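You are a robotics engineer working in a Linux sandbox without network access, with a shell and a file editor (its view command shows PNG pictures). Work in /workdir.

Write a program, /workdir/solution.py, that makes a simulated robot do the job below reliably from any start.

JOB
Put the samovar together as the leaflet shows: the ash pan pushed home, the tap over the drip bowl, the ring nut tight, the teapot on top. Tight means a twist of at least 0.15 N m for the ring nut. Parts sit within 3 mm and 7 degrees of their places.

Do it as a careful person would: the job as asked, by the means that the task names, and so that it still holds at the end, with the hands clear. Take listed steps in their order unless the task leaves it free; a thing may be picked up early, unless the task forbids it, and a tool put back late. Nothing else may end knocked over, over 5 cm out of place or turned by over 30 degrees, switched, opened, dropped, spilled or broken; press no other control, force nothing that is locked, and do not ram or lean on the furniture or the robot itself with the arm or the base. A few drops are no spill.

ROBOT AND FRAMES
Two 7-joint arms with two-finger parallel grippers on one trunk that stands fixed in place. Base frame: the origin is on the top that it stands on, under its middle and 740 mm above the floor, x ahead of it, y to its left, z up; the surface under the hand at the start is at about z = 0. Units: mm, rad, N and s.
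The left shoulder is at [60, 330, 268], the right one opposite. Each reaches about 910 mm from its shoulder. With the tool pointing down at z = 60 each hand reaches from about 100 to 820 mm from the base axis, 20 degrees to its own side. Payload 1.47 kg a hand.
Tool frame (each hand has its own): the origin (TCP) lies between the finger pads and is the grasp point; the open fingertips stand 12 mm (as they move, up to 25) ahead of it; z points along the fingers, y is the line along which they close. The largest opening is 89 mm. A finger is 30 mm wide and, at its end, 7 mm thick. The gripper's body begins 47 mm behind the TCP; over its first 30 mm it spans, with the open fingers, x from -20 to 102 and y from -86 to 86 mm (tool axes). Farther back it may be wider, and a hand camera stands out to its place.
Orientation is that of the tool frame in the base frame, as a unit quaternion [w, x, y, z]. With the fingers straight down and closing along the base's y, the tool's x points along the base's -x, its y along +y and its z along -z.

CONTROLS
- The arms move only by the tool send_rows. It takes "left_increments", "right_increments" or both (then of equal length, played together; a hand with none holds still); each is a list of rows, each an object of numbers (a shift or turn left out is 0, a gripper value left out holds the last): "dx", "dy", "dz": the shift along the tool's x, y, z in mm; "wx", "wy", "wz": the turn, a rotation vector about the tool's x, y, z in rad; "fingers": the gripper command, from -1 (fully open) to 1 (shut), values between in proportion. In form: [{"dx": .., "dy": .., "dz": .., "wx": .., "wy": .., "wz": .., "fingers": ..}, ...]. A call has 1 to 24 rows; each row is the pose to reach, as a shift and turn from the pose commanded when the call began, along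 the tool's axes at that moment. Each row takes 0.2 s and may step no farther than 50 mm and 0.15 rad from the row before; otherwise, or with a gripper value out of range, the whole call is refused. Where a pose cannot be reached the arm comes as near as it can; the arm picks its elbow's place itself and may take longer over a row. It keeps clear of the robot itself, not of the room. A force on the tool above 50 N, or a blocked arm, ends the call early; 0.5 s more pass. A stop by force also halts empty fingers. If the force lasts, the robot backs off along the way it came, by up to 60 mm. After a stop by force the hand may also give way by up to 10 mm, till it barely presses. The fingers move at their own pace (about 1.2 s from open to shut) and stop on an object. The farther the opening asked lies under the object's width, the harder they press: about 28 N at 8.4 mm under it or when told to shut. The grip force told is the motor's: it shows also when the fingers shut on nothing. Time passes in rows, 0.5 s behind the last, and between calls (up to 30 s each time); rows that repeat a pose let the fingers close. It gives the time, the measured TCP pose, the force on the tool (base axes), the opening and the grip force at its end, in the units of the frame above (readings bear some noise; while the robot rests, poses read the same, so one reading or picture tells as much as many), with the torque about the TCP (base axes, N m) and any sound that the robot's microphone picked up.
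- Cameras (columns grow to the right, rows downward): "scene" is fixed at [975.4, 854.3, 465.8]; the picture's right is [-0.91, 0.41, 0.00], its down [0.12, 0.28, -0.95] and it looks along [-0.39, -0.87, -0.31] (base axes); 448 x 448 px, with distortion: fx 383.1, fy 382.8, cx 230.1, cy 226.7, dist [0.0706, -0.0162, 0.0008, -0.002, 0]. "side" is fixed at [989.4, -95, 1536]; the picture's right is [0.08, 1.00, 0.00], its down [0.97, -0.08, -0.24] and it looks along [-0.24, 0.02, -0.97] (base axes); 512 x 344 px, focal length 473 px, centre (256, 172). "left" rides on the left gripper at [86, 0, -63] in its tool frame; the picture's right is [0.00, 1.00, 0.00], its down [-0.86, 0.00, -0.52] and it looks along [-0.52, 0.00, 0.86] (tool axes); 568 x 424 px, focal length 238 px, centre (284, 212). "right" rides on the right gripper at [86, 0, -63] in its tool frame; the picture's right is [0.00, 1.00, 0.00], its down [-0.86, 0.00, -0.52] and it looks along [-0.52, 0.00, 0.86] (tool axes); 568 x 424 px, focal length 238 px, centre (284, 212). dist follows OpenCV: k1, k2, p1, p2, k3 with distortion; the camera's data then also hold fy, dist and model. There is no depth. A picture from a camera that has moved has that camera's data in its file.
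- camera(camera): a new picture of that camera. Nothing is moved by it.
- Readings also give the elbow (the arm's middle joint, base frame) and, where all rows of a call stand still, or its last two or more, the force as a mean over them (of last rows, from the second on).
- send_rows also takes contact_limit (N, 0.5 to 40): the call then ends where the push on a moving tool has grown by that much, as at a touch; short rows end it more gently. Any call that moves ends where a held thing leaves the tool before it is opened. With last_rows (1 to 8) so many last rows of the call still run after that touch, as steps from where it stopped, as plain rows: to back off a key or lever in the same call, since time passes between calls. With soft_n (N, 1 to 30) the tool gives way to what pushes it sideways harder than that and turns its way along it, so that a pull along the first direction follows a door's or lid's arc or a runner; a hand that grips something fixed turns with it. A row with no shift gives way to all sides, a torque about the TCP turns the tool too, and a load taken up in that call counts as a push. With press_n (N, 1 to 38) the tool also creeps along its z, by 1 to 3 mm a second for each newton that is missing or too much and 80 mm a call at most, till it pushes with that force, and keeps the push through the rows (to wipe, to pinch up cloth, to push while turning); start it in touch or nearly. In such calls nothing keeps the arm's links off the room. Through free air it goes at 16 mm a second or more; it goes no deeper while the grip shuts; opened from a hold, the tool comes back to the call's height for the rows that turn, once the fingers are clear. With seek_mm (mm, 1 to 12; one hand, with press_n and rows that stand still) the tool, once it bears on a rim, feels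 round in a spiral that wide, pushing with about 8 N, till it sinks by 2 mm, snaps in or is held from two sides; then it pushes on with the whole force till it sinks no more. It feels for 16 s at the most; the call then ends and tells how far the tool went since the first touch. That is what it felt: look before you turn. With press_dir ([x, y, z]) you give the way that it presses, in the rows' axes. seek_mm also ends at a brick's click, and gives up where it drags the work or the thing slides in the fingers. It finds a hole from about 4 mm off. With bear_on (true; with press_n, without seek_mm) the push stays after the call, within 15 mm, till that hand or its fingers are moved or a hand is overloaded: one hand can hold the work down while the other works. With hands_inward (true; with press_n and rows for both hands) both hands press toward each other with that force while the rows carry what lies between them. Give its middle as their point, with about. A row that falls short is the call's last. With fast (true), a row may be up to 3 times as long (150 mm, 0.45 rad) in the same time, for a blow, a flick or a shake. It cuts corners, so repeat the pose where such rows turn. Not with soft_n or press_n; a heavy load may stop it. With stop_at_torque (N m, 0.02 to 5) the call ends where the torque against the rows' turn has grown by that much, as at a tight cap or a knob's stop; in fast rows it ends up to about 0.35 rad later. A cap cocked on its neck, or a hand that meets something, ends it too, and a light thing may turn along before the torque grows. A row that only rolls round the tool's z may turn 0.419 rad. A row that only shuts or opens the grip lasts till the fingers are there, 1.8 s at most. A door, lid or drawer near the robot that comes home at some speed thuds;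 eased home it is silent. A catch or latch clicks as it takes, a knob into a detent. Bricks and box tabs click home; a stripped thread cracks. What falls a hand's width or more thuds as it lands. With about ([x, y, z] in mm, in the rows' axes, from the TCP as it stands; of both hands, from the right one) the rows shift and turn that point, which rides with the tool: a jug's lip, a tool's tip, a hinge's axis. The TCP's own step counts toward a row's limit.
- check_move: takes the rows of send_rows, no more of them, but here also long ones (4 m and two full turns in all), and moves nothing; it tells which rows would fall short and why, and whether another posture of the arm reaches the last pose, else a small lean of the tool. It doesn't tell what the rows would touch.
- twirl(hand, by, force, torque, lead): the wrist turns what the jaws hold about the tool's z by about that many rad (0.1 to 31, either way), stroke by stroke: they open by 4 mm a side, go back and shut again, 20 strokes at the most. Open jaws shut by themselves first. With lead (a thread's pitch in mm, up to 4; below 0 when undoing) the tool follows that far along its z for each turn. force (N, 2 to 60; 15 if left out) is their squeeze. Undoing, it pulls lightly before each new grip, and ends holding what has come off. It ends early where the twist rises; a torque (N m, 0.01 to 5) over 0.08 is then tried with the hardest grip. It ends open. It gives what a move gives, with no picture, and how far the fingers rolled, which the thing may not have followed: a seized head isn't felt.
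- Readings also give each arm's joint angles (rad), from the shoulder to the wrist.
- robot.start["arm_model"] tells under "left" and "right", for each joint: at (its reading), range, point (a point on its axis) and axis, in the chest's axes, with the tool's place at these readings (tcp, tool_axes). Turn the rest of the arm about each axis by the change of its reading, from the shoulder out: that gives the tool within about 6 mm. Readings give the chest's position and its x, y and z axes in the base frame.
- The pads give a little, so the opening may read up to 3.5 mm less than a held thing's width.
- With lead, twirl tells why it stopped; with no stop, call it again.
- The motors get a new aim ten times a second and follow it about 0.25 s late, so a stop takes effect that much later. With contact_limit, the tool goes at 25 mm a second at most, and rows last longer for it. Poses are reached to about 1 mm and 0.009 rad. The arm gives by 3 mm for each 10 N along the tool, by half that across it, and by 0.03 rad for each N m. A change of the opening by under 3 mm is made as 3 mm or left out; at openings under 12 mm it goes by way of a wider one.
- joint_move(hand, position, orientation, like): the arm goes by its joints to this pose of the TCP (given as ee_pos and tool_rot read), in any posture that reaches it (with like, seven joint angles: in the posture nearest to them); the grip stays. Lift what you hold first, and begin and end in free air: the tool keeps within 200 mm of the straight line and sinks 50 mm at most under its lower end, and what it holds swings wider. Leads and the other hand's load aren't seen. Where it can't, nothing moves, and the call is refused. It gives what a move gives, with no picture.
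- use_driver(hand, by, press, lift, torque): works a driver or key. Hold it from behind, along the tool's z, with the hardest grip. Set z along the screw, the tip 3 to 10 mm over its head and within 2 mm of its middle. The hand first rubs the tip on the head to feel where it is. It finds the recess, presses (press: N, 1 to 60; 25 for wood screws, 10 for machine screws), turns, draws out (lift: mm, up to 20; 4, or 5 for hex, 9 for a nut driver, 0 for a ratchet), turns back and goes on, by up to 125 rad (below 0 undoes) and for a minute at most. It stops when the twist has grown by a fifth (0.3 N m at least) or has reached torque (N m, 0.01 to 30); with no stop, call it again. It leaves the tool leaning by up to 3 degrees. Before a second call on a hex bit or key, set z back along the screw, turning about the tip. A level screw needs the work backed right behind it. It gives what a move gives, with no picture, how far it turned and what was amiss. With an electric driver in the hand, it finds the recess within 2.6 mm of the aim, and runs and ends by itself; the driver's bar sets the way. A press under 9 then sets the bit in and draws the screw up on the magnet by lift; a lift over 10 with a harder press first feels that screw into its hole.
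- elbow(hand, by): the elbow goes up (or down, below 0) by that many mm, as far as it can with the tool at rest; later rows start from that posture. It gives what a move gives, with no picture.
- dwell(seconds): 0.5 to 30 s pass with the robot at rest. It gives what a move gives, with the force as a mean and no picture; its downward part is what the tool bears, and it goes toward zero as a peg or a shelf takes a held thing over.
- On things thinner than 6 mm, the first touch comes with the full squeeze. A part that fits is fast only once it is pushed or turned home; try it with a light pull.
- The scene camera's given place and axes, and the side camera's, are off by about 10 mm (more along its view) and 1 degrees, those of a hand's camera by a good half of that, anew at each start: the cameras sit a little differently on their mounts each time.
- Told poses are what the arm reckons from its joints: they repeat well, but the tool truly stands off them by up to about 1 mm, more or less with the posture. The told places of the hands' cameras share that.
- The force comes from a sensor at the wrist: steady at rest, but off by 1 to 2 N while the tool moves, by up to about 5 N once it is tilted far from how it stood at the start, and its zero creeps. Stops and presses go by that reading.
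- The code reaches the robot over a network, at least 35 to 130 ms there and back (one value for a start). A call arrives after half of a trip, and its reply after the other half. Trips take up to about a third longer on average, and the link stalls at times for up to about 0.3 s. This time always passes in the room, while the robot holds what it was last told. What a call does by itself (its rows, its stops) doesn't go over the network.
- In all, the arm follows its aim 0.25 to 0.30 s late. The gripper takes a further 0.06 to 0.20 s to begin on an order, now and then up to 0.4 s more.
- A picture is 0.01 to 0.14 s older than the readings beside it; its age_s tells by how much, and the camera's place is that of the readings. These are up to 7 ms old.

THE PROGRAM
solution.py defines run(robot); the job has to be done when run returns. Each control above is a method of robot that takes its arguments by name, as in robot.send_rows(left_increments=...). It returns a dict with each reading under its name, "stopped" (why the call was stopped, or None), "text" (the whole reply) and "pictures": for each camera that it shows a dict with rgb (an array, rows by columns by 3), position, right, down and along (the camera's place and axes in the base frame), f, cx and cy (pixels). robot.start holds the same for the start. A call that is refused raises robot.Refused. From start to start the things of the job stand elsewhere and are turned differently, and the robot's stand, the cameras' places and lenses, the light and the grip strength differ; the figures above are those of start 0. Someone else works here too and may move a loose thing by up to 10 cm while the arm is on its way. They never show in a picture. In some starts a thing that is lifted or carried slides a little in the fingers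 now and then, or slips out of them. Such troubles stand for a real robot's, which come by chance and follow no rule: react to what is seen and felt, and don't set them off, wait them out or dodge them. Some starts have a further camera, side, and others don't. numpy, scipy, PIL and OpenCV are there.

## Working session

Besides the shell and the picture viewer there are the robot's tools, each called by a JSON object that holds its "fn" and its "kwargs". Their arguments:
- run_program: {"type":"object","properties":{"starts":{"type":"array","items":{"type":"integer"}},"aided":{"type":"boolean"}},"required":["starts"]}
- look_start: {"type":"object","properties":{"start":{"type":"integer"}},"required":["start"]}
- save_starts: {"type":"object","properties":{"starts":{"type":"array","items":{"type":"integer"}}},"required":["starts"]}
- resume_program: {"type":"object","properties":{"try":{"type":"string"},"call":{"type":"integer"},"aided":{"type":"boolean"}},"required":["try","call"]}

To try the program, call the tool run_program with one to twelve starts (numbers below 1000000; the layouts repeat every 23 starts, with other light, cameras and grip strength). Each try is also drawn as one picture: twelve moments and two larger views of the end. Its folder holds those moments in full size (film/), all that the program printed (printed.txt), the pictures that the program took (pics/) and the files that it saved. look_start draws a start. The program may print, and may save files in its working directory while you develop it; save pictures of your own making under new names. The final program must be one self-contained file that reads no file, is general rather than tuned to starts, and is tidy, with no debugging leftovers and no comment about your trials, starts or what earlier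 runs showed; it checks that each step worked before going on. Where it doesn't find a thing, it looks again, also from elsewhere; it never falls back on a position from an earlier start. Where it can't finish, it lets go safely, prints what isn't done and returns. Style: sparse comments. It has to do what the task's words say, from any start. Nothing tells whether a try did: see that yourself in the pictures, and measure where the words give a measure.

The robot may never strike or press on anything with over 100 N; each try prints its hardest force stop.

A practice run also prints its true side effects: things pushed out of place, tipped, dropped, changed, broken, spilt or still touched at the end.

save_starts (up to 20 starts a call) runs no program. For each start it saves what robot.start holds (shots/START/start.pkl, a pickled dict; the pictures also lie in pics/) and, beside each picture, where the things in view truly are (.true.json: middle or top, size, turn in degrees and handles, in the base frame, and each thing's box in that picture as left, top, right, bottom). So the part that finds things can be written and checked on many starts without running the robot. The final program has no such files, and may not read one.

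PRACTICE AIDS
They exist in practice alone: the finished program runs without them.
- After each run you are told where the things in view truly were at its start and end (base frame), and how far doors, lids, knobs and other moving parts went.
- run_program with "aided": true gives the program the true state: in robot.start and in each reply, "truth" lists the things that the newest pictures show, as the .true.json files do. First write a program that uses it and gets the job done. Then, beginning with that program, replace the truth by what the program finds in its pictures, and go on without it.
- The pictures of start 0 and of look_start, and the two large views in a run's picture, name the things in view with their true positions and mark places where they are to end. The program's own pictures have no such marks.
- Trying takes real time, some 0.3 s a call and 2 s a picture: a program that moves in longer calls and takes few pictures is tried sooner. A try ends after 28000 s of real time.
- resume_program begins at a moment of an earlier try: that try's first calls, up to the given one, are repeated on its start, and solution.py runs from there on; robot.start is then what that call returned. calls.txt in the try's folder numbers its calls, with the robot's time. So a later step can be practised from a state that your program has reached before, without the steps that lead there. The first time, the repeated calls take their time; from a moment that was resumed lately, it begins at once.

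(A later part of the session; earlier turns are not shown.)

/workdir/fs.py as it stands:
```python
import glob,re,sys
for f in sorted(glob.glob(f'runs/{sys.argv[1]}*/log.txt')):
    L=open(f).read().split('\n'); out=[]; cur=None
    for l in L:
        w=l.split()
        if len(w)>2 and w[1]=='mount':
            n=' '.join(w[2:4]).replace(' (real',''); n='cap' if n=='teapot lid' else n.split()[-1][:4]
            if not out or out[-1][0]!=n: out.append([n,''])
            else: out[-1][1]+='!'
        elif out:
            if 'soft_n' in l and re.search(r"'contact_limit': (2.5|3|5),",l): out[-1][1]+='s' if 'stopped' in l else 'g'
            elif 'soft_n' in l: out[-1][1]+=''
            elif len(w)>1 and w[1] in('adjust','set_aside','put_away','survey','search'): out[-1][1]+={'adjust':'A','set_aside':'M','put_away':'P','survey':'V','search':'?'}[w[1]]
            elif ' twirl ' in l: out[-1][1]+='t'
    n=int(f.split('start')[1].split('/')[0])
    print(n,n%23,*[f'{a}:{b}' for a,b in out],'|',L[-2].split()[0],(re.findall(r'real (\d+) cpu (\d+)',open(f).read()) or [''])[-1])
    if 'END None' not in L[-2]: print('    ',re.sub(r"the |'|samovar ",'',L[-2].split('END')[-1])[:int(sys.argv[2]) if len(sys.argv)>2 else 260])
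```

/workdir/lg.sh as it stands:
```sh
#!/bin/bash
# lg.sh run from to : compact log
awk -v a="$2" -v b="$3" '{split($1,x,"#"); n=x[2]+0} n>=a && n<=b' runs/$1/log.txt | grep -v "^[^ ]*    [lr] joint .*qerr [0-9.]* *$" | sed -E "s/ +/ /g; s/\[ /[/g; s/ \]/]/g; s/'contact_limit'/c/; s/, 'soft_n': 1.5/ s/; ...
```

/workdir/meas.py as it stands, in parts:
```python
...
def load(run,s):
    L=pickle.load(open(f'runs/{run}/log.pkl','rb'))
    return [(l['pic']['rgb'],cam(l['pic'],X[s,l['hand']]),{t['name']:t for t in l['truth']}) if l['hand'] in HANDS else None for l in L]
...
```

{"fn": "run_program", "kwargs": {"starts": [10013,10014,10015,10016,10017,10018,10019,10020], "aided": true}}

```text
start 10013: the program ran to its end; ended at 887 s after 458 calls; force stops 0; side effects: none; picture: runs/032_start10013/film.png
truly, at the start (base frame, mm): samovar base middle [593.0, -125.0, 140.0], turned 90.0 degrees; ash pan middle [595.0, 37.0, 29.0], turned 90.0 degrees; drip bowl middle [420.0, -110.0, 28.0], turned 97.0 degrees; sealing ring middle [655.0, -412.0, 16.0], turned -13.0 degrees; samovar tank middle [513.0, -340.0, 71.0], turned 90.0 degrees; tap key middle [677.0, -281.0, 38.0], turned -115.0 degrees; tank lid middle [463.0, 237.0, 27.0], turned 112.0 degrees; samovar crown middle [545.0, -535.0, 32.0], turned 89.0 degrees; small teapot middle [498.0, 54.0, 45.0], turned -94.0 degrees; tea infuser middle [693.0, 293.0, 35.0], turned -23.0 degrees; teapot lid middle [744.0, 127.0, 34.0], turned 17.0 degrees; ring nut middle [691.0, -542.0, 21.0], turned 12.0 degrees; turkish delight box middle [286.0, 160.0, 11.0], turned -174.0 degrees; dried mint box middle [280.0, 260.0, 9.0], turned 175.0 degrees; samovar leaflet middle [234.0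, -371.0, 133.0], turned 89.0 degrees; fruit leather pack middle [155.0, 180.0, 9.0], turned 172.0 degrees
truly, at the end (base frame, mm): samovar base middle [593.0, -125.0, 140.0], turned 90.0 degrees; ash pan middle [550.0, -105.0, 37.0], turned 90.0 degrees; drip bowl middle [655.0, -124.0, 36.0], turned 1.0 degrees; sealing ring middle [549.0, -125.0, 96.0], turned 40.0 degrees; samovar tank middle [573.0, -125.0, 159.0], turned 91.0 degrees; tap key middle [651.0, -123.0, 149.0], turned -88.0 degrees; tank lid middle [550.0, -125.0, 227.0], turned 91.0 degrees; samovar crown middle [551.0, -125.0, 272.0], turned 122.0 degrees; small teapot middle [551.0, -125.0, 317.0], turned 91.0 degrees; tea infuser middle [551.0, -125.0, 337.0], turned 7.0 degrees; teapot lid middle [551.0, -125.0, 375.0], turned 3.0 degrees; ring nut middle [550.0, -125.0, 243.0], turned 43.0 degrees
truly, parts that move: big cooker oven dial turns from 0 (shut) to 260 (open) degrees: 0 at the start, 0 to 0 on the way, 0 at the end

start 10014: the program ran to its end; ended at 892 s after 450 calls; force stops 0; side effects: none; picture: runs/032_start10014/film.png
truly, at the start (base frame, mm): samovar base middle [592.0, -175.0, 140.0], turned 90.0 degrees; ash pan middle [595.0, -14.0, 29.0], turned 90.0 degrees; drip bowl middle [426.0, -165.0, 28.0], turned 49.0 degrees; sealing ring middle [750.0, -156.0, 14.0], turned -126.0 degrees; samovar tank middle [566.0, -391.0, 71.0], turned -13.0 degrees; tap key middle [720.0, -394.0, 38.0], turned -97.0 degrees; tank lid middle [433.0, 238.0, 23.0], turned 21.0 degrees; samovar crown middle [521.0, -632.0, 20.0], turned 133.0 degrees; small teapot middle [438.0, 29.0, 45.0], turned -4.0 degrees; tea infuser middle [725.0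, 126.0, 35.0], turned 72.0 degrees; teapot lid middle [606.0, 130.0, 34.0], turned -166.0 degrees; ring nut middle [699.0, -578.0, 21.0], turned 134.0 degrees; turkish delight box middle [286.0, 110.0, 11.0], turned -174.0 degrees; dried mint box middle [280.0, 210.0, 9.0], turned 175.0 degrees; samovar board middle [580.0, -175.0, 14.0], turned 90.0 degrees; samovar leaflet middle [312.0, -492.0, 81.0], turned 82.0 degrees
truly, at the end (base frame, mm): samovar base middle [592.0, -175.0, 140.0], turned 90.0 degrees; ash pan middle [549.0, -155.0, 37.0], turned 90.0 degrees; drip bowl middle [654.0, -175.0, 36.0], turned 34.0 degrees; sealing ring middle [550.0, -176.0, 96.0], turned -143.0 degrees; samovar tank middle [573.0, -176.0, 159.0], turned 90.0 degrees; tap key middle [650.0, -175.0, 149.0], turned -91.0 degrees; tank lid middle [550.0, -176.0, 227.0], turned -91.0 degrees; samovar crown middle [550.0, -175.0, 272.0], turned 147.0 degrees; small teapot middle [551.0, -174.0, 317.0], turned 91.0 degrees; tea infuser middle [550.0, -175.0, 337.0], turned 59.0 degrees; teapot lid middle [550.0, -174.0, 375.0], turned 165.0 degrees; ring nut middle [550.0, -175.0, 243.0], turned 180.0 degrees; samovar leaflet middle [312.0, -492.0, 81.0], turned 82.0 degrees

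start 10015: the program ran to its end; ended at 967 s after 465 calls; force stops 0; side effects: none; picture: runs/032_start10015/film.png
truly, at the start (base frame, mm): samovar base middle [543.0, -175.0, 140.0], turned 90.0 degrees; ash pan middle [558.0, -33.0, 29.0], turned -180.0 degrees; drip bowl middle [677.0, -6.0, 28.0], turned -124.0 degrees; sealing ring middle [701.0, -172.0, 14.0], turned -57.0 degrees; samovar tank middle [463.0, -390.0, 71.0], turned 90.0 degrees; tap key middle [621.0, -585.0, 38.0], turned -6.0 degrees; tank lid middle [385.0, 222.0, 25.0], turned -157.0 degrees; samovar crown middle [523.0, -639.0, 20.0], turned -114.0 degrees; small teapot middle [414.0, -7.0, 45.0], turned -179.0 degrees; tea infuser middle [671.0, 106.0, 35.0], turned 134.0 degrees; teapot lid middle [554.0, 123.0, 34.0], turned 153.0 degrees; ring nut middle [682.0, -413.0, 21.0], turned 43.0 degrees; samovar leaflet middle [260.0, -435.0, 133.0], turned 90.0 degrees; samovar board middle [530.0, -175.0, 14.0], turned 90.0 degrees; turkish delight box middle [236.0, 110.0, 11.0], turned -174.0 degrees; dried mint box middle [230.0, 210.0, 9.0], turned 175.0 degrees
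truly, at the end (base frame, mm): samovar base middle [542.0, -175.0, 140.0], turned 90.0 degrees; ash pan middle [500.0, -155.0, 37.0], turned 90.0 degrees; drip bowl middle [605.0, -175.0, 36.0], turned 117.0 degrees; sealing ring middle [501.0, -175.0, 96.0], turned -64.0 degrees; samovar tank middle [522.0, -175.0, 159.0], turned 90.0 degrees; tap key middle [599.0, -175.0, 149.0], turned 86.0 degrees; tank lid middle [500.0, -174.0, 227.0], turned 90.0 degrees; samovar crown middle [501.0, -174.0, 272.0], turned -8.0 degrees; small teapot middle [501.0, -173.0, 317.0], turned 90.0 degrees; tea infuser middle [501.0, -175.0, 337.0], turned 134.0 degrees; teapot lid middle [501.0, -175.0, 375.0], turned 123.0 degrees; ring nut middle [500.0, -175.0, 243.0], turned 85.0 degrees; samovar leaflet middle [260.0, -435.0, 133.0], turned 90.0 degrees
truly, parts that move: big cooker oven dial turns from 0 (shut) to 260 (open) degrees: 0 at the start, 0 to 0 on the way, 0 at the end

start 10016: the program ran to its end; ended at 898 s after 446 calls; force stops 0; side effects: none; picture: runs/032_start10016/film.png
truly, at the start (base frame, mm): samovar base middle [542.0, -175.0, 140.0], turned 90.0 degrees; ash pan middle [545.0, -14.0, 29.0], turned 90.0 degrees; drip bowl middle [665.0, 186.0, 28.0], turned 130.0 degrees; sealing ring middle [703.0, -153.0, 14.0], turned -127.0 degrees; samovar tank middle [463.0, -390.0, 71.0], turned 90.0 degrees; tap key middle [584.0, -395.0, 38.0], turned 103.0 degrees; tank lid middle [385.0, 180.0, 27.0], turned 167.0 degrees; samovar crown middle [521.0, -620.0, 28.0], turned -106.0 degrees; small teapot middle [404.0, -17.0, 45.0], turned -22.0 degrees; tea infuser middle [556.0, 233.0, 35.0], turned -98.0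 degrees; teapot lid middle [679.0, 60.0, 34.0], turned -76.0 degrees; ring nut middle [604.0, -501.0, 21.0], turned -155.0 degrees; dried mint box middle [230.0, 210.0, 9.0], turned 175.0 degrees; turkish delight box middle [236.0, 110.0, 11.0], turned -174.0 degrees; samovar board middle [530.0, -175.0, 14.0], turned 90.0 degrees; samovar leaflet middle [234.0, -416.0, 133.0], turned 92.0 degrees
truly, at the end (base frame, mm): samovar base middle [542.0, -175.0, 140.0], turned 90.0 degrees; ash pan middle [499.0, -155.0, 37.0], turned 90.0 degrees; drip bowl middle [604.0, -175.0, 36.0], turned 146.0 degrees; sealing ring middle [500.0, -176.0, 96.0], turned -148.0 degrees; samovar tank middle [522.0, -175.0, 159.0], turned 89.0 degrees; tap key middle [600.0, -176.0, 149.0], turned 88.0 degrees; tank lid middle [500.0, -175.0, 227.0], turned 89.0 degrees; samovar crown middle [500.0, -175.0, 272.0], turned -1.0 degrees; small teapot middle [501.0, -174.0, 317.0], turned 90.0 degrees; tea infuser middle [500.0, -176.0, 337.0], turned -113.0 degrees; teapot lid middle [501.0, -175.0, 375.0], turned -151.0 degrees; ring nut middle [500.0, -175.0, 243.0], turned -107.0 degrees; samovar leaflet middle [245.0, -419.0, 133.0], turned 91.0 degrees
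truly, parts that move: big cooker oven dial turns from 0 (shut) to 260 (open) degrees: 0 at the start, 0 to 0 on the way, 0 at the end

start 10017: the program ran to its end; ended at 938 s after 449 calls; force stops 0; side effects: none; picture: runs/032_start10017/film.png
truly, at the start (base frame, mm): samovar base middle [543.0, -125.0, 140.0], turned 90.0 degrees; ash pan middle [545.0, 37.0, 29.0], turned 90.0 degrees; drip bowl middle [685.0, -39.0, 28.0], turned -176.0 degrees; sealing ring middle [629.0, -536.0, 16.0], turned 147.0 degrees; samovar tank middle [463.0, -340.0, 71.0], turned 90.0 degrees; tap key middle [678.0, -141.0, 38.0], turned -6.0 degrees; tank lid middle [400.0, 257.0, 27.0], turned -132.0 degrees; samovar crown middle [530.0, -551.0, 32.0], turned 83.0 degrees; small teapot middle [384.0, 91.0, 45.0], turned 176.0 degrees; tea infuser middle [603.0, 190.0, 35.0], turned 138.0 degrees; teapot lid middle [668.0, 290.0, 34.0], turned -149.0 degrees; ring nut middle [677.0, -296.0, 21.0], turned 6.0 degrees; samovar leaflet middle [237.0, -348.0, 133.0], turned 85.0 degrees; samovar board middle [530.0, -125.0, 14.0], turned 90.0 degrees; turkish delight box middle [236.0, 160.0, 11.0], turned -174.0 degrees; dried mint box middle [230.0, 260.0, 9.0], turned 175.0 degrees
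truly, at the end (base frame, mm): samovar base middle [543.0, -125.0, 140.0], turned 90.0 degrees; ash pan middle [501.0, -105.0, 37.0], turned 90.0 degrees; drip bowl middle [604.0, -125.0, 36.0], turned 109.0 degrees; sealing ring middle [500.0, -125.0, 96.0], turned -165.0 degrees; samovar tank middle [523.0, -125.0, 159.0], turned 90.0 degrees; tap key middle [600.0, -124.0, 149.0], turned 89.0 degrees; tank lid middle [500.0, -124.0, 227.0], turned 90.0 degrees; samovar crown middle [501.0, -125.0, 272.0], turned 141.0 degrees; small teapot middle [500.0, -123.0, 317.0], turned 90.0 degrees; tea infuser middle [500.0, -124.0, 337.0], turned 123.0 degrees; teapot lid middle [499.0, -124.0, 375.0], turned 106.0 degrees; ring nut middle [500.0, -125.0, 243.0], turned -9.0 degrees
truly, parts that move: big cooker oven dial turns from 0 (shut) to 260 (open) degrees: 0 at the start, 0 to 0 on the way, 0 at the end

start 10018: the program ran to its end; ended at 930 s after 470 calls; force stops 0; side effects: none; picture: runs/032_start10018/film.png
truly, at the start (base frame, mm): samovar base middle [593.0, -175.0, 140.0], turned 90.0 degrees; ash pan middle [595.0, -13.0, 29.0], turned 90.0 degrees; drip bowl middle [742.0, -196.0, 28.0], turned 88.0 degrees; sealing ring middle [723.0, -309.0, 16.0], turned 21.0 degrees; samovar tank middle [513.0, -390.0, 71.0], turned 90.0 degrees; tap key middle [632.0, -393.0, 38.0], turned -118.0 degrees; tank lid middle [465.0, 177.0, 27.0], turned 81.0 degrees; samovar crown middle [499.0, -604.0, 32.0], turned -19.0 degrees; small teapot middle [422.0, -92.0, 45.0], turned 102.0 degrees; tea infuser middle [655.0, 99.0, 35.0], turned 94.0 degrees; teapot lid middle [692.0, 215.0, 34.0], turned 178.0 degrees;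 ring nut middle [694.0, -534.0, 21.0], turned 152.0 degrees; samovar leaflet middle [266.0, -423.0, 133.0], turned 96.0 degrees; turkish delight box middle [286.0, 110.0, 11.0], turned -174.0 degrees; dried mint box middle [280.0, 210.0, 9.0], turned 175.0 degrees; fruit leather pack middle [155.0, 130.0, 9.0], turned 172.0 degrees
truly, at the end (base frame, mm): samovar base middle [587.0, -166.0, 140.0], turned 96.0 degrees; ash pan middle [542.0, -151.0, 37.0], turned 96.0 degrees; drip bowl middle [649.0, -161.0, 36.0], turned -180.0 degrees; sealing ring middle [544.0, -171.0, 96.0], turned 28.0 degrees; samovar tank middle [566.0, -168.0, 159.0], turned 95.0 degrees; tap key middle [644.0, -161.0, 149.0], turned -85.0 degrees; tank lid middle [544.0, -171.0, 227.0], turned 95.0 degrees; samovar crown middle [545.0, -172.0, 272.0], turned 33.0 degrees; small teapot middle [546.0, -170.0, 317.0], turned 96.0 degrees; tea infuser middle [545.0, -171.0, 337.0], turned 85.0 degrees; teapot lid middle [546.0, -171.0, 375.0], turned 49.0 degrees; ring nut middle [544.0, -171.0, 243.0], turned -158.0 degrees; samovar leaflet middle [266.0, -423.0, 133.0], turned 96.0 degrees

start 10019: the program ran to its end; ended at 1011 s after 484 calls; force stops 0; side effects: none; picture: runs/032_start10019/film.png
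truly, at the start (base frame, mm): samovar base middle [503.0, -82.0, 140.0], turned -82.0 degrees; ash pan middle [584.0, 80.0, 29.0], turned 12.0 degrees; drip bowl middle [707.0, 101.0, 24.0], turned 31.0 degrees; sealing ring middle [670.0, -239.0, 16.0], turned 161.0 degrees; samovar tank middle [463.0, -290.0, 71.0], turned 90.0 degrees; tap key middle [652.0, -322.0, 38.0], turned 149.0 degrees; tank lid middle [403.0, 273.0, 27.0], turned -11.0 degrees; samovar crown middle [530.0, -526.0, 26.0], turned 74.0 degrees; small teapot middle [414.0, 124.0, 45.0], turned 178.0 degrees; tea infuser middle [580.0, 205.0, 35.0], turned 90.0 degrees; teapot lid middle [643.0, 283.0, 34.0], turned -143.0 degrees; ring nut middle [690.0, -453.0, 21.0], turned 104.0 degrees; samovar leaflet middle [234.0, -316.0, 133.0], turned 90.0 degrees; turkish delight box middle [236.0, 210.0, 11.0], turned -174.0 degrees; samovar board middle [530.0, -75.0, 14.0], turned 90.0 degrees; dried mint box middle [230.0, 310.0, 9.0], turned 175.0 degrees
truly, at the end (base frame, mm): samovar base middle [503.0, -82.0, 140.0], turned -82.0 degrees; ash pan middle [548.0, -96.0, 37.0], turned -83.0 degrees; drip bowl middle [442.0, -90.0, 36.0], turned 35.0 degrees; sealing ring middle [546.0, -77.0, 96.0], turned 152.0 degrees; samovar tank middle [523.0, -80.0, 159.0], turned -84.0 degrees; tap key middle [446.0, -88.0, 149.0], turned 96.0 degrees; tank lid middle [545.0, -76.0, 227.0], turned -83.0 degrees; samovar crown middle [545.0, -76.0, 272.0], turned 179.0 degrees; small teapot middle [546.0, -77.0, 317.0], turned -83.0 degrees; tea infuser middle [546.0, -77.0, 337.0], turned 68.0 degrees; teapot lid middle [546.0, -78.0, 375.0], turned -107.0 degrees; ring nut middle [545.0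, -77.0, 243.0], turned 141.0 degrees
truly, parts that move: big cooker oven dial turns from 0 (shut) to 260 (open) degrees: 0 at the start, 0 to 0 on the way, 0 at the end

start 10020: the program ran to its end; ended at 1030 s after 536 calls; force stops 0; side effects: none; picture: runs/032_start10020/film.png
truly, at the start (base frame, mm): samovar base middle [549.0, -171.0, 140.0], turned 90.0 degrees; ash pan middle [587.0, 20.0, 29.0], turned 16.0 degrees; drip bowl middle [688.0, 69.0, 28.0], turned -86.0 degrees; sealing ring middle [623.0, -298.0, 16.0], turned -63.0 degrees; samovar tank middle [469.0, -386.0, 71.0], turned 90.0 degrees; tap key middle [656.0, -418.0, 38.0], turned -136.0 degrees; tank lid middle [444.0, 230.0, 27.0], turned -133.0 degrees; samovar crown middle [528.0, -556.0, 32.0], turned 90.0 degrees; small teapot middle [425.0, -12.0, 45.0], turned 178.0 degrees; tea infuser middle [587.0, 170.0, 35.0], turned 85.0 degrees; teapot lid middle [693.0, 186.0, 34.0], turned 102.0 degrees; ring nut middle [682.0, -572.0, 21.0], turned 122.0 degrees; turkish delight box middle [236.0, 110.0, 11.0], turned -174.0 degrees; samovar leaflet middle [231.0, -420.0, 133.0], turned 86.0 degrees; dried mint box middle [230.0, 210.0, 9.0], turned 175.0 degrees; samovar board middle [536.0, -171.0, 14.0], turned 90.0 degrees
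truly, at the end (base frame, mm): samovar base middle [548.0, -171.0, 140.0], turned 90.0 degrees; ash pan middle [505.0, -151.0, 37.0], turned 90.0 degrees; drip bowl middle [611.0, -171.0, 36.0], turned 22.0 degrees; sealing ring middle [507.0, -171.0, 96.0], turned -65.0 degrees; samovar tank middle [528.0, -171.0, 159.0], turned 89.0 degrees; tap key middle [605.0, -171.0, 149.0], turned -90.0 degrees; tank lid middle [505.0, -170.0, 227.0], turned 89.0 degrees; samovar crown middle [506.0, -171.0, 272.0], turned 136.0 degrees; small teapot middle [506.0, -169.0, 317.0], turned 89.0 degrees; tea infuser middle [507.0, -171.0, 337.0], turned 61.0 degrees; teapot lid middle [506.0, -171.0, 375.0], turned 132.0 degrees; ring nut middle [506.0, -171.0, 243.0], turned 147.0 degrees; samovar leaflet middle [231.0, -420.0, 133.0], turned 86.0 degrees
truly, parts that move: big cooker oven dial turns from 0 (shut) to 260 (open) degrees: 0 at the start, 0 to 0 on the way, 0 at the end
```

```bash
cd /workdir; python3 st.py 032; python3 fs.py 032 400; cat runs/032*/printed.txt | head; grep -h "sight m" runs/032_start10018/log.txt | cut -c1-120 | awk 'NR<200' | grep -n "yaw" | awk '{print}' | sed -E 's/ +/ /g' | head -60
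```

```text
ash pan        8 meas [-0.47  0.38] [0.91 0.41] true [-0.56 -0.06] [0.65 0.17] diff sd [0.61 0.43]
drip bowl      8 meas [0.15 0.5 ] [1.62 1.85] true [0.64 0.  ] [1.05 0.65] diff sd [1.21 1.88]
sealing ring   8 meas [-0.2  -0.65] [0.48 0.29] true [-0.44 -0.47] [0.96 0.7 ] diff sd [0.6  0.66]
samovar tank   8 meas [ 0.59 -0.01] [0.51 0.36] true [-1.19  0.24] [0.69 0.64] diff sd [0.76 0.63]
tap key        8 meas [-0.44 -0.  ] [0.46 0.66] true [-0.08  0.36] [0.62 0.52] diff sd [0.87 1.01]
tank lid       8 meas [ 0.15 -0.12] [0.6 0.3] true [0.29 0.35] [0.75 0.82] diff sd [0.97 0.72]
ring nut       8 meas [0.11 0.26] [0.32 0.43] true [-0.25  0.05] [0.52 0.36] diff sd [0.5  0.72]
crown          8 meas [ 0.66 -0.16] [0.24 0.22] true [ 0.3  -0.01] [0.44 0.28] diff sd [0.35 0.23]
teapot         8 meas [0.24 0.4 ] [0.54 0.33] true [0.04 1.12] [0.88 0.58] diff sd [0.49 0.54]
infuser        8 meas [-0.22 -0.11] [0.59 0.36] true [-0.44 -0.61] [0.73 0.95] diff sd [0.75 0.76]
teapot lid     8 meas [0.11 0.27] [0.76 0.57] true [0.19 0.21] [0.62 0.66] diff sd [0.58 0.57]
ash pan        8 [-0.56 -0.04  0.5 ] [0.45 0.14 0.  ] worst [0.8  0.8  0.8  0.8  1.08] yaw [0. 0. 0. 0. 1.]
drip bowl      8 [ 0.59 -0.14  0.5 ] [0.64 0.66 0.  ] worst [0.6  1.12 1.5  1.5  1.66]
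sealing ring   8 [-0.25 -0.19  0.  ] [1.05 0.61 0.  ] worst [1.2  1.2  1.21 1.49 1.8 ]
samovar tank   8 [-0.83  0.2   0.  ] [0.53 0.71 0.  ] worst [0.89 0.89 1.02 1.84 1.99] yaw [1. 1. 1. 1. 2.]
tap key        8 [-1.04 -0.12  0.  ] [0.5  1.18 0.  ] worst [1.6  1.6  1.89 2.09 2.14] yaw [1. 2. 2. 2. 4.]
tank lid       8 [-0.39  0.17 -0.5 ] [0.51 0.71 0.  ] worst [1.02 1.02 1.21 1.28 1.28] yaw [1. 1. 1. 1. 1.]
ring nut       8 [-0.25  0.05  0.  ] [0.52 0.36 0.  ] worst [0.2  0.8  0.8  0.91 1.21]
crown          8 [ 0.23 -0.09  0.  ] [0.41 0.66 0.  ] worst [0.2  0.2  0.22 1.56 1.61]
teapot         8 [0.39 0.36 0.  ] [0.87 0.73 0.  ] worst [1.22 1.22 1.22 1.44 1.7 ] yaw [0. 1. 1. 1. 1.]
infuser        8 [0.12 0.05 0.  ] [0.77 0.65 0.  ] worst [1.02 1.2  1.2  1.28 1.49]
teapot lid     8 [0.15 0.41 0.  ] [0.98 0.8  0.  ] worst [1.14 1.2  1.2  2.06 2.19]
10013 8 pan:Mg bowl:s ring:g tank: key:g lid:g nut:gtt crow:g teap:g infu:g cap:g bowl: key: | 887s#458 ('3007', '337')
10014 9 pan:g bowl:sAg ring:g tank:!? key:g lid:g nut:gtt crow:g teap:g infu:g cap:g bowl: key: | 892s#450 ('3058', '378')
      [168:tank is not where it was]
10015 10 pan:Mg bowl:s ring:g tank: key:!g lid:g nut:gtt crow:g teap:g infu:g cap:g bowl: key: | 966s#465 ('3290', '369')
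      [215:tap key has moved]
10016 11 pan:g bowl:ssg ring:g tank: key:g lid:g nut:gtt crow:g teap:g infu:g cap:g bowl: key: | 898s#446 ('3059', '315')
10017 12 pan:sg bowl:s ring:g tank:!? key:g lid:g nut:gtt crow:g teap:g infu:g cap:g bowl: key: | 938s#449 ('3221', '438')
      [159:tank slipped out]
10018 13 pan:g bowl:ssg ring:g tank: key:g lid:g nut:gtt crow:g teap:g infu:g cap:g bowl: key: | 930s#470 ('2877', '286')
10019 14 pan:Mg bowl:s ring:g tank: key:g lid:g nut:gtt crow:g teap:g infu:g cap:g bowl: key: | 1011s#484 ('3192', '357')
10020 15 pan:Mg bowl:s ring:!P!?Vg tank: key:g lid:g nut:gtt crow:g teap:g infu:g cap:g bowl: key: | 1030s#536 ('3447', '426')
      [143:sealing ring has shifted in fingers, 158:sealing ring is not where it was, 171:sealing ring is not in its place]
1:118s#56 sight m=0.54 [-1.5 -0.3 -0. ] yaw -0.1 err [-1.9 -0.4 -0. ] tilt 0.0/0 yaw 0.3
2:120s#58 sight m=0.54 [-1.2 -0.6 -0. ] yaw -0.0 err [-1.5 -0.6 -0. ] tilt 0.0/0 yaw 0.3
3:148s#70 sight m=0.35 [-6.7 3.6 0.2] yaw 1.2 err [ 0.5 -4.5 0.1] tilt 0.1/0 yaw -4.4
4:182s#89 sight m=0.37 [0.8 6.8 0. ] yaw 0.1 err [1.3 2.2 0. ] tilt 0.0/0 yaw -4.3
5:184s#91 sight m=0.36 [0.6 6.9 0.1] yaw 0.9 err [1.1 1.4 0.1] tilt 0.0/0 yaw -3.6
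6:188s#95 sight m=0.36 [0.7 6. 0.1] yaw 0.8 err [1.2 0.6 0.1] tilt 0.0/0 yaw -3.6
7:193s#99 sight m=0.34 [0.3 5.5 0. ] yaw 0.9 err [0.9 0. 0.1] tilt 0.0/0 yaw -3.5
8:206s#108 sight m=0.33 [-1.4 4. 0.1] yaw 0.7 err [-0.9 -1.2 0.1] tilt 0.0/0 yaw -3.7
9:221s#116 sight m=0.45 [-0.4 3.1 0.1] yaw 2.4 err [-1.1 -0.9 -0. ] tilt 0.1/0 yaw -1.3
10:256s#135 sight m=0.59 [ 1.8 0. -0. ] yaw 0.1 err [ 0.7 -0.7 -0. ] tilt 0.0/0 yaw -1.2
11:258s#137 sight m=0.61 [ 1.7 0.1 -0.1] yaw 0.2 err [ 0.6 -0.6 -0.1] tilt 0.0/0 yaw -1.1
12:289s#151 sight m=0.56 [ 1.1 -0.2 0. ] yaw 0.2 err [ 0. -0.8 0. ] tilt 0.0/0 yaw -1.1
13:332s#172 sight m=0.41 [-0.1 -0.1 -0. ] yaw -0.0 err [-0. -1. -0.] tilt 0.0/0 yaw -1.1
14:337s#174 sight m=0.44 [ 0.1 -0.1 0. ] yaw -0.0 err [ 0.1 -1. 0. ] tilt 0.0/0 yaw -1.1
15:361s#184 sight m=0.74 [-0.5 1. -0. ] yaw -0.1 err [-0.5 0.1 -0.1] tilt 0.0/0 yaw -1.1
16:369s#188 sight m=0.51 [ 0.2 -0.9 -0. ] yaw 0.1 err [-0.3 -0.9 -0. ] tilt 0.0/0 yaw -1.1
17:386s#198 sight m=0.66 [ 0.3 -0.8 -0. ] yaw 0.1 err [-0.2 -0.6 -0. ] tilt 0.0/0 yaw -1.1
18:420s#218 sight m=0.46 [-0.5 0.9 0.1] yaw 0.4 err [ 0.5 0.7 -0.5] tilt 0.2/0 yaw 0.4
19:422s#220 sight m=0.44 [-0.3 0.9 -0.1] yaw 0.1 err [ 0.7 1. -0.7] tilt 0.2/0 yaw 0.1
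20:438s#232 sight m=0.47 [-0.2 0.7 0.1] yaw 0.3 err [ 0.9 0.7 -0.5] tilt 0.2/0 yaw 0.3
21:476s#251 sight m=0.63 [ 0.3 -0.9 0.1] yaw -0.1 err [ 1.2 -0.2 -0.5] tilt 0.2/0 yaw 0.2
22:479s#253 sight m=0.63 [ 0.5 -0.9 0.2] yaw -0.1 err [ 1.4 -0.3 -0.4] tilt 0.2/0 yaw 0.2
23:496s#263 sight m=0.57 [ 1.1 -0.4 -0.1] yaw -0.0 err [ 2. 0.2 -0.7] tilt 0.2/0 yaw 0.3
24:529s#281 sight m=0.60 [-0.3 0.3 0. ] yaw -0.1 err [ 0.6 -0.4 0. ] tilt 0.0/0 yaw -0.9
25:531s#283 sight m=0.61 [-0.4 0.3 0.1] yaw -0.1 err [ 0.5 -0.4 0.1] tilt 0.0/0 yaw -0.9
26:544s#292 sight m=0.50 [-0.4 -0.4 -0. ] yaw -0.1 err [ 0.4 -1.2 -0. ] tilt 0.0/0 yaw -0.9
27:640s#306 sight m=0.56 [-0.3 -1.8 0.1] yaw 0.0 err [-0.5 -2.4 0.1] tilt 0.0/0 yaw -0.8
28:674s#326 sight m=0.54 [0.6 0.5 0. ] yaw -0.0 err [ 0.1 -1.8 0. ] tilt 0.0/0 yaw -0.8
29:676s#328 sight m=0.54 [0.7 0.7 0. ] yaw 0.0 err [ 0.2 -1.6 -0. ] tilt 0.1/0 yaw -0.8
30:691s#338 sight m=0.63 [ 0.5 1.3 -0.2] yaw -0.1 err [-0. -1.2 -0.2] tilt 0.0/0 yaw -0.8
31:731s#357 sight m=0.00 [0. 0. 0.] yaw 0.0 err [ 0.8 -0.3 -0.7] tilt 0.0/0
32:734s#359 sight m=0.00 [0. 0. 0.] yaw 0.0 err [ 0.8 -0.3 -0.7] tilt 0.0/0
33:748s#368 sight m=0.50 [-0.4 -1.3 0. ] yaw 0.0 err [ 0.4 -0.6 -0.6] tilt 0.0/0
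34:788s#389 sight m=0.55 [-0.2 0.6 -0. ] yaw 0.0 err [-0.1 -1. -0.3] tilt 0.1/0 yaw -0.4
35:790s#391 sight m=0.54 [-0.2 0.7 0. ] yaw -0.0 err [-0. -0.9 -0.3] tilt 0.1/0 yaw -0.4
36:806s#401 sight m=0.55 [ 0.4 1. -0. ] yaw 0.0 err [ 0.5 -0.6 -0.3] tilt 0.1/0 yaw -0.4
37:841s#421 sight m=0.65 [-0.8 -0.4 -0. ] yaw 0.1 err [ 0.1 -0.6 -0.1] tilt 0.0/0
38:843s#423 sight m=0.64 [-0.8 -0.5 -0. ] yaw 0.2 err [ 0.1 -0.7 -0.1] tilt 0.0/0
39:860s#434 sight m=0.55 [-0.1 -1.4 0.2] yaw 0.1 err [ 0.8 -1.6 0. ] tilt 0.0/0
40:867s#439 sight m=0.48 [-1.1 1.1 -0.1] yaw 0.8 err [-1.3 -2.5 -0.1] tilt 0.1/0 yaw 0.1
41:875s#445 sight m=0.48 [ 0.2 0.4 -0.3] yaw -0.4 err [ 1.2 -1.1 -0.8] tilt 0.2/0 yaw 0.8
42:887s#451 sight m=0.49 [-0. 0.1 -0.1] yaw 0.2 err [ 1.2 -1.2 -0.6] tilt 0.2/0 yaw 0.9
43:900s#456 sight m=0.42 [ 0.2 -0.7 -0. ] yaw 0.1 err [ 1.5 -1.9 -0.7] tilt 0.2/0 yaw 1.0
44:925s#468 sight m=0.44 [-0.3 -0.2 0.1] yaw -0.1 err [ 0.9 -1.3 -0.5] tilt 0.2/0 yaw 0.8
```

```bash
cd /workdir; ./lg.sh 032_start10018 54 100 180; echo; ./lg.sh 032_start10020 132 215 180 | grep -v found
```

```text
118s#55 l [-0.8 -1. -0.2] {c: 8} at [549. -18.9 77.9] F [0.7 0.1 -1.3] w 15.6 28.5 
118s#56 held ash pan 36 [548.9 -86. 42.4] err [-0.3 -0.3 -0.5] tilt 0.7/1 yaw 0.2 
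118s#56 sight m=0.54 [-1.5 -0.3 -0.] yaw -0.1 err [-1.9 -0.4 -0.] tilt 0.0/0 yaw 0.3
120s#57 l [-11.4 -0.3 16.1] {c: 8} at [548.2 -31.3 62.5] F [0.6 0.2 -1.2] w 15.6 27.4 
120s#58 held ash pan 37 [548.2 -98.4 27.3] err [-0. 0.3 -0.7] tilt 0.8/1 yaw -0.0 
120s#58 sight m=0.54 [-1.2 -0.6 -0.] yaw -0.0 err [-1.5 -0.6 -0.] tilt 0.0/0 yaw 0.3
120s#58 feed left 
122s#59 l [-5.3 0.7 5.3] {c: 5} at [549.2 -37.2 57.6] F [0.2 0.2 -1.3] w 15.6 28.0 
125s#60 l [-12. -0.1 1.] {c: 2.5 s} at [549. -48.8 57.2] F [0.4 -0.1 -1.3] w 15.6 27.6 
128s#61 l [-60.3 -0.6 6.] {c: 6 s} at [550.1 -105.1 56.5] F [-0.2 1.3 -0.8] w 15.6 28.0 STOP8 Fnged by as much as was a 
130s#62 l [0 0 0] at [550.1 -105.1 56.5] F [0.3 0.1 -0.7] w 24.7 0.1 
132s#63 l [-0. -0.1 -25.] at [550.3 -103.5 81.] F [0. 0. -0.2] w 24.7 0.1 
133s#64 l [-0. -0.1 -45.] at [551.2 -99.8 126.] F [0.3 -0.1 -0.4] w 24.7 0.0 
133s#64 measure ash pan 
148s#70 sight m=0.35 [-6.7 3.6 0.2] yaw 1.2 err [0.5 -4.5 0.1] tilt 0.1/0 yaw -4.4
148s#70 fit ash pan [38, 39] m=0.64 [544.6 -168.1 19.9] err [0.9 -0.5 -0.] tilt 0.0/0 yaw -0.1
148s#70 fit ash pan [38, 39] m=0.65 [544.8 -168. 21.3] err [0.9 -0.3 1.1] tilt 0.5/0 yaw 0.1
148s#70 MEASURED ash pan True [0.4 0.3 0.3] ang 4.4 true [0. -0.5 0.5] 0 err [0.9 -0.5 -0.2] tilt 0.1/0 yaw -0.1
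148s#70 mount drip bowl 
148s#70 take drip bowl 
153s#71 inspect drip bowl right 
161s#76 settle drip bowl [40, 41] m=0.69 [742.2 -196.2 12.] err [0.2 -0.2 0.] tilt 0.0/0
166s#78 r [0 0 0] at [731.7 -213.9 120.6] F [0. 0.2 0.] w 78.8 0.0 
166s#79 settle drip bowl [40, 41, 42] m=0.67 [742. -196.1 12.] err [0. -0.1 0.] tilt 0.0/0
166s#79 fit drip bowl [42] m=0.70 [741.7 -196.3 11.3] err [-0.4 -0.5 -0.7] tilt 0.9/0
166s#79 grasp drip bowl right 
169s#80 r [-1. -0.7 35.2] {c: 8} at [737.7 -205.5 86.5] F [0.3 0.3 -0.5] w 78.8 0.1 
171s#81 r [0.9 0.9 34.7] {c: 6} at [741. -197.6 53.] F [0.1 0.1 -0.3] w 78.8 0.1 
173s#82 r [0 0 0] at [741. -197.6 53.2] F [-0.1 0.3 0.5] w 57.7 27.5 
175s#83 r [-3.9 0. -14.5] at [740.7 -197.8 67.4] F [0.1 0.4 -1.] w 57.7 27.8 
176s#84 r [-11.7 0.1 -43.4] at [740.9 -197.5 112.8] F [0.2 0.2 -0.7] w 57.7 27.7 
176s#85 held drip bowl 43 [741.7 -195.3 71.3] err [0.3 -0.6 -0.7] tilt 1.6/0 
176s#85 insert right 
182s#88 r [-0.6 0. -0.1] {c: 8} at [648.6 -169.6 86.5] F [0.1 -0.2 -0.8] w 57.7 28.0 
182s#89 held drip bowl 44 [646.9 -169. 44.9] err [0.1 0.1 -0.1] tilt 0.6/2 
182s#89 sight m=0.37 [0.8 6.8 0.] yaw 0.1 err [1.3 2.2 0.] tilt 0.0/0 yaw -4.3
184s#90 r [1.6 -6.8 14.3] {c: 8} at [650.4 -161.9 71.9] F [0.2 -0.4 -0.8] w 57.7 27.5 
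184s#91 held drip bowl 45 [649.3 -161.5 30.2] err [0.4 -0.4 -0.8] tilt 0.4/2 
184s#91 sight m=0.36 [0.6 6.9 0.1] yaw 0.9 err [1.1 1.4 0.1] tilt 0.0/0 yaw -3.6
184s#91 feed right 
186s#92 r [0.6 1. 4.6] {c: 5} at [649.4 -163.1 67.4] F [-0.2 0. -0.6] w 57.7 27.8 
187s#93 r [2.2 0. 9.] {c: 5 s} at [649.7 -162.7 64.3] F [0.1 0.5 -0.8] w 57.7 27.4 STOP6 Fnged by as much as was a 
188s#94 r [-1.1 0. -4.7] {c: 8} at [649.8 -163.4 69.7] F [0.3 -0.1 -0.7] w 57.7 27.9 
188s#95 held drip bowl 46 [649.2 -163.3 27.9] err [-0. -0.1 -0.1] tilt 1.1/3 
188s#95 sight m=0.36 [0.7 6. 0.1] yaw 0.8 err [1.2 0.6 0.1] tilt 0.0/0 yaw -3.6
190s#96 r [2.5 0.1 1.9] {c: 5} at [651.4 -164.2 67.3] F [0.1 0.1 -0.9] w 57.7 28.0 
192s#97 r [2.3 0. 8.8] {c: 5 s} at [651.9 -164.1 65.] F [0.2 0.1 0.1] w 57.7 28.2 STOP6 Fnged by as much as was a 
193s#98 r [-1.1 -0. -4.] {c: 8} at [651.4 -164.2 68.7] F [-0.1 0.1 -0.9] w 57.7 28.0 
193s#99 held drip bowl 47 [650.1 -163.6 27.5] err [0.1 -0.5 -0.5] tilt 0.3/2 
193s#99 sight m=0.34 [0.3 5.5 0.] yaw 0.9 err [0.9 0. 0.1] tilt 0.0/0 yaw -3.5
195s#100 r [-2.2 -0.8 2.6] {c: 5} at [649.5 -161.4 66.9] F [-0.2 -0.2 -0.9] w 57.7 28.5 

248s#134 settle sealing ring [55, 56] m=0.76 [622.4 -298.1 12.] err [-0.6 -0.1 0.] tilt 0.0/0
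255s#136 r [0 0 0] at [622.1 -298.6 103.7] F [0.2 -0.2 0.1] w 81.9 0.0 
255s#137 settle sealing ring [55, 56, 57] m=0.74 [622.6 -298.1 12.] err [-0.4 -0.1 0.] tilt 0.0/0
255s#137 fit sealing ring [57] m=0.74 [623. -298. 11.2] err [-0. -0. -0.8] tilt 0.3/0
255s#137 grasp sealing ring right 
257s#138 r [-0.3 -0.1 34.9] {c: 8} at [622.1 -298.3 68.8] F [0.1 -0.4 0.1] w 81.9 0.0 
259s#139 r [0.3 -0.4 35.] {c: 6} at [623.2 -298.4 34.7] F [0.5 0. 2.5] w 82.4 0.5 
261s#140 r [0 0 0] at [625.1 -300.8 41.3] F [-2.2 -2.7 13.] w 56.0 4.9 
263s#141 r [0. -0.1 -15.] at [622.3 -297.9 48.2] F [0. -0.4 0.] w 54.4 0.1 
264s#142 r [0.1 -0.2 -45.] at [623. -297.8 94.2] F [0.3 -0.3 -0.1] w 54.4 0.1 
264s#143 SETBACK mount the sealing ring has shifted in the fingers
264s#143 mount sealing ring 
264s#143 put_away right 
264s#143 set_down right 
273s#148 r [-0.6 -0.3 21.5] {c: 6} at [613.5 -0.3 49.6] F [-0.1 -0.2 -0.1] w 54.4 0.1 
275s#149 r [0.9 -0.8 13.3] {c: 5} at [614.3 1.3 35.5] F [0.3 -0.5 0.1] w 54.4 0.1 
277s#150 r [0 0 0] at [614.2 1.3 35.5] F [-0.1 -0.1 0.1] w 70.4 0.0 
278s#151 r [-0. -0. -25.] at [614.7 1.5 61.4] F [0.1 -0.3 -0.1] w 70.4 0.1 
280s#152 r [-0.1 -0. -45.] at [614.2 2. 105.8] F [0. -0.3 -0.1] w 70.4 0.0 
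280s#152 take sealing ring 
287s#154 inspect sealing ring left 
292s#158 settle sealing ring [60, 61] m=0.02 [612.5 1.2 4.6] err [-12.5 338.9 -7.5] tilt 4.4/0
292s#158 SETBACK inspect the sealing ring is not where it was
292s#158 mount sealing ring 
292s#158 locate sealing ring 
292s#158 search sealing ring 
305s#165 find sealing ring NONE
305s#165 measure sealing ring 
321s#171 sight m=0.54 [1.4 1. -0.] yaw -0.3 err [-0.4 0.8 0.] tilt 0.1/0 yaw -0.0
321s#171 fit sealing ring [65, 66] m=0.13 [506.4 -174.1 92.] err [-118.6 163.9 80.] tilt 0.0/0
321s#171 fit sealing ring [65, 66] m=0.16 [505.6 -169.5 102.2] err [-119.2 169. 90.2] tilt 6.9/0
321s#171 fit sealing ring [65, 66] m=0.15 [506.2 -168.3 103.8] err [-118.9 170. 91.8] tilt 3.8/0
321s#171 fit sealing ring [65, 66] m=0.20 [504.5 -169.1 108.1] err [-119.4 169.5 95.8] tilt 19.4/0
321s#171 fit sealing ring [65, 66] m=0.17 [504.8 -172.8 132.2] err [-119.2 165.9 120.] tilt 17.6/0
321s#171 fit sealing ring [65, 66] m=0.15 [507.9 -171.8 140.2] err [-118.1 167.2 127.9] tilt 20.3/0
321s#171 fit sealing ring [65, 66] m=0.14 [507.9 -171.6 140.6] err [-117.6 167.1 128.5] tilt 12.1/0
321s#171 fit sealing ring [65, 66] m=0.09 [509. -169.3 164.4] err [-116.2 168.3 152.3] tilt 6.0/0
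321s#171 fit sealing ring [65, 66] m=0.11 [508.3 -167.1 174.8] err [-116.6 169.9 162.7] tilt 14.9/0
321s#171 fit sealing ring [65, 66] m=0.05 [507.6 -168.7 186.6] err [-118.2 169.5 174.5] tilt 11.5/0
321s#171 fit sealing ring [65, 66] m=0.05 [507.3 -169.1 197.1] err [-117.5 168.7 185.1] tilt 3.3/0
321s#171 fit sealing ring [65, 66] m=0.05 [505.3 -170.7 211.] err [-119.3 167.2 198.9] tilt 5.7/0
321s#171 fit sealing ring [65, 66] m=0.12 [505.5 -174.3 223.] err [-119.1 164.2 211.] tilt 8.1/0
321s#171 fit sealing ring [65, 66] m=0.08 [506.2 -170.7 236.1] err [-118.8 167.3 224.1] tilt 0.7/0
321s#171 fit sealing ring [65, 66] m=0.00 [506.5 -170.2 248.] err [-118.5 167.8 236.] tilt 0.0/0
321s#171 fit sealing ring [65, 66] m=0.00 [506.5 -170.2 260.] err [-118.5 167.8 248.] tilt 0.0/0
321s#171 fit sealing ring [65, 66] m=0.00 [506.5 -170.2 272.] err [-118.5 167.8 260.] tilt 0.0/0
321s#171 fit sealing ring [65, 66] m=0.00 [506.5 -170.2 268.] err [-118.5 166.3 255.7] tilt 22.9/0
321s#171 fit sealing ring [65, 66] m=0.00 [506.5 -170.2 268.] err [-117. 167.3 255.7] tilt 22.9/0
321s#171 fit sealing ring [65, 66] m=0.00 [506.5 -170.2 268.] err [-117.6 169.1 255.7] tilt 22.9/0
321s#171 fit sealing ring [65, 66] m=0.00 [506.5 -170.2 268.] err [-119.4 169.1 255.7] tilt 22.9/0
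321s#171 fit sealing ring [65, 66] m=0.00 [506.5 -170.2 268.] err [-120. 167.3 255.7] tilt 22.9/0
321s#171 SETBACK measure the sealing ring is not in its place
321s#171 survey 
324s#172 l [0 0 0] at [433.8 -212.5 150.3] F [1.1 -0.2 -1.] w 88.8 0.1 
333s#175 r [0 0 0] at [309.8 -460.2 517.9] F [0.3 -0.1 0.2] w 88.8 0.0 
372s#206 take sealing ring 
372s#206 inspect sealing ring right 
408s#211 settle sealing ring [83, 84] m=0.73 [625. -337.1 12.] err [0. 0.9 0.] tilt 0.0/0
415s#213 r [0 0 0] at [624.7 -336.5 104.3] F [0.2 -0.1 0.3] w 81.9 0.1 
415s#214 settle sealing ring [83, 84, 85] m=0.66 [625. -337.8 12.] err [0. 0.2 0.] tilt 0.0/0
415s#214 fit sealing ring [85] m=0.77 [625. -337.8 11.4] err [-0.1 0.2 -0.6] tilt 0.3/0
415s#214 grasp sealing ring right 
418s#215 r [-0.7 -0.3 35.8] {c: 8} at [624.5 -337.2 68.3] F [0.2 -0.1 0.3] w 81.9 0.1 
```

```bash
cd /workdir; cat > lf.py <<'EOF'
import pickle,sys,glob,os
run,name=sys.argv[1:3]; last=None
for i in range(400):
    f=f'runs/{run}/view{i}.pkl'
    if not os.path.exists(f): break
    d=pickle.load(open(f,'rb')); t=(d['truth'] or {}).get(name)
    if t:
        cur=(t['centre'],t['yaw'],t.get('tilt'))
        if cur!=last: print('view',i,'call',d['call'],cur, 'prev seen', prev if last else None)
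        last=cur; prev=d['call']
EOF
python3 lf.py 032_start10016 "samovar leaflet"; python3 lf.py 032_start10018 "samovar base"
```

```text
view 0 call 21 ([234.0, -416.0, 133.0], 92.0, 0) prev seen None
view 92 call 288 ([245.0, -419.0, 133.0], 91.0, 0) prev seen 286
view 0 call 21 ([593.0, -175.0, 140.0], 90.0, 0) prev seen None
view 38 call 67 ([586.0, -166.0, 140.0], 96.0, 0) prev seen 58
view 94 call 304 ([587.0, -166.0, 140.0], 96.0, 0) prev seen 292
```

```bash
cd /workdir; awk '{split($1,x,"#"); n=x[2]+0} n>=64 && n<=70' runs/032_start10018/log.txt | cut -c1-200; sed -n 64,72p runs/032_start10018/calls.txt | cut -c1-400; echo; awk '{split($1,x,"#"); n=x[2]+0} n>=280 && n<=292' runs/032_start10016/log.txt | cut -c1-200;  sed -n 285,290p runs/032_start10016/calls.txt | cut -c1-400; grep "found leaflet" runs/032_start10016/log.txt
```

```text
133s#64    l send_ [ -0.   -0.1 -45. ]  at [551.2 -99.8 126. ] F [ 0.3 -0.1 -0.4] w 24.7 0.0   
133s#64 measure ash pan (real 867 cpu 165)
136s#65    l joint   at [558.4 -55.9 120.5] F [ 0.8  0.8 -1. ] w 24.7 0.0  qerr 0.03  
138s#66    l joint   at [493.3 -55.8  96.3] F [ 0.9  0.  -0.3] w 24.7 0.1  qerr 0.02  
143s#68    l joint   at [460.2 -10.5 439.4] F [ 0.8  0.4 -0.6] w 24.7 0.1  qerr 0.04  
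148s#69    l joint   at [607.7 -55.8  94.9] F [ 0.1 -0.3 -0.2] w 24.7 0.1  qerr 0.04  
148s#70    sight m=0.35 [-6.7  3.6  0.2] yaw 1.2 err [ 0.5 -4.5  0.1] tilt 0.1/0 yaw -4.4
148s#70    fit ash pan [38, 39] m=0.64 [ 544.6 -168.1   19.9] err [ 0.9 -0.5 -0. ] tilt 0.0/0 yaw -0.1
148s#70    fit ash pan [38, 39] m=0.65 [ 544.8 -168.    21.3] err [ 0.9 -0.3  1.1] tilt 0.5/0 yaw 0.1
148s#70    MEASURED ash pan True [0.4 0.3 0.3] ang 4.4 true [ 0.  -0.5  0.5] 0 err [ 0.9 -0.5 -0.2] tilt 0.1/0 yaw -0.1
148s#70 mount drip bowl (real 901 cpu 168)
148s#70 take drip bowl (real 902 cpu 169)
64 133.1 s send_rows
65 136.4 s joint_move
66 137.5 s joint_move
67 137.7 s camera
68 143.2 s joint_move
69 147.9 s joint_move
70 148.0 s camera
71 153.0 s joint_move
72 155.7 s joint_move

617s#280    r send_ [ -0.1  -0.1 -45. ]  at [ 499.8 -175.6  330.6] F [ 0.   0.1 -0.5] w 67.5 0.1   
617s#280 measure ring nut (real 2357 cpu 265)
619s#281    r joint   at [ 457.4 -198.6  326.3] F [0.2 0.6 0. ] w 67.5 0.1  qerr 0.01  
622s#283    r joint   at [ 500.6 -174.1  340. ] F [ 0.2  0.3 -0.8] w 67.5 0.1  qerr 0.04  
622s#284    sight m=0.50 [-0.5  0.3 -0.4] yaw 0.2 err [-0.2  0.6 -0.4] tilt 0.0/0 yaw -0.2
622s#284    fit ring nut [89, 90] m=0.54 [ 500.  -173.9  233.3] err [ 0.   1.1 -0.7] tilt 0.1/0
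622s#284    fit ring nut [89, 90] m=0.62 [ 500.9 -173.9  233.5] err [ 0.3  1.1 -0.5] tilt 3.6/0
622s#284    MEASURED ring nut True [ 0.5  0.3 -0.3] ang 0.1 true [0.2 0.  0. ] 0 err [ 0.   1.1 -0.3] tilt 0.1/0
622s#284 mount crown (real 2369 cpu 266)
622s#284 take crown (real 2370 cpu 267)
622s#284 inspect crown right (real 2371 cpu 268)
628s#285    r joint   at [ 504.1 -630.4  135.8] F [ 0.3  0.3 -0.7] w 67.5 0.1  qerr 0.02  
630s#287    r joint   at [ 476.6 -697.2   94.2] F [-0.8  0.6  1.3] w 67.5 0.1  qerr 0.02  
630s#288    settle crown [91, 92] m=0.59 [ 521.  -612.     7.5] err [ 0.   0.8 -1.8] tilt 21.1/22
637s#289    r joint   at [ 520.8 -651.7  110.5] F [-0.4  0.4  0.1] w 67.5 0.1  qerr 0.02  
638s#290    r send_ [0 0 0]  at [ 520.9 -651.6  110.6] F [-0.4  0.5  0.1] w 88.8 0.0   
638s#291    settle crown [91, 92, 93] m=0.61 [ 520.9 -611.6    8.1] err [ 0.1  1.  -1.3] tilt 21.6/22
638s#291    fit crown [93] m=0.68 [ 520.9 -611.1    8. ] err [ 0.1  1.3 -1.5] tilt 22.4/22
638s#291 grasp crown right (real 2407 cpu 270)
641s#292    r send_ [ 0.6 -0.7 33.9] {'contact_limit': 8} at [ 522.  -640.2   79.2] F [-0.1  0.5  0.4] w 88.8 0.1   
285 627.9 s joint_move
286 627.9 s camera
287 630.2 s joint_move
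288 630.2 s camera
289 636.7 s joint_move
290 638.3 s send_rows
56s#39    found leaflet [ 232.2 -414.5    1.8] yaw 1 tilt 1 err [ 0.3 -0.1  1.3] tilt 1.1/0 yaw -0.8
```

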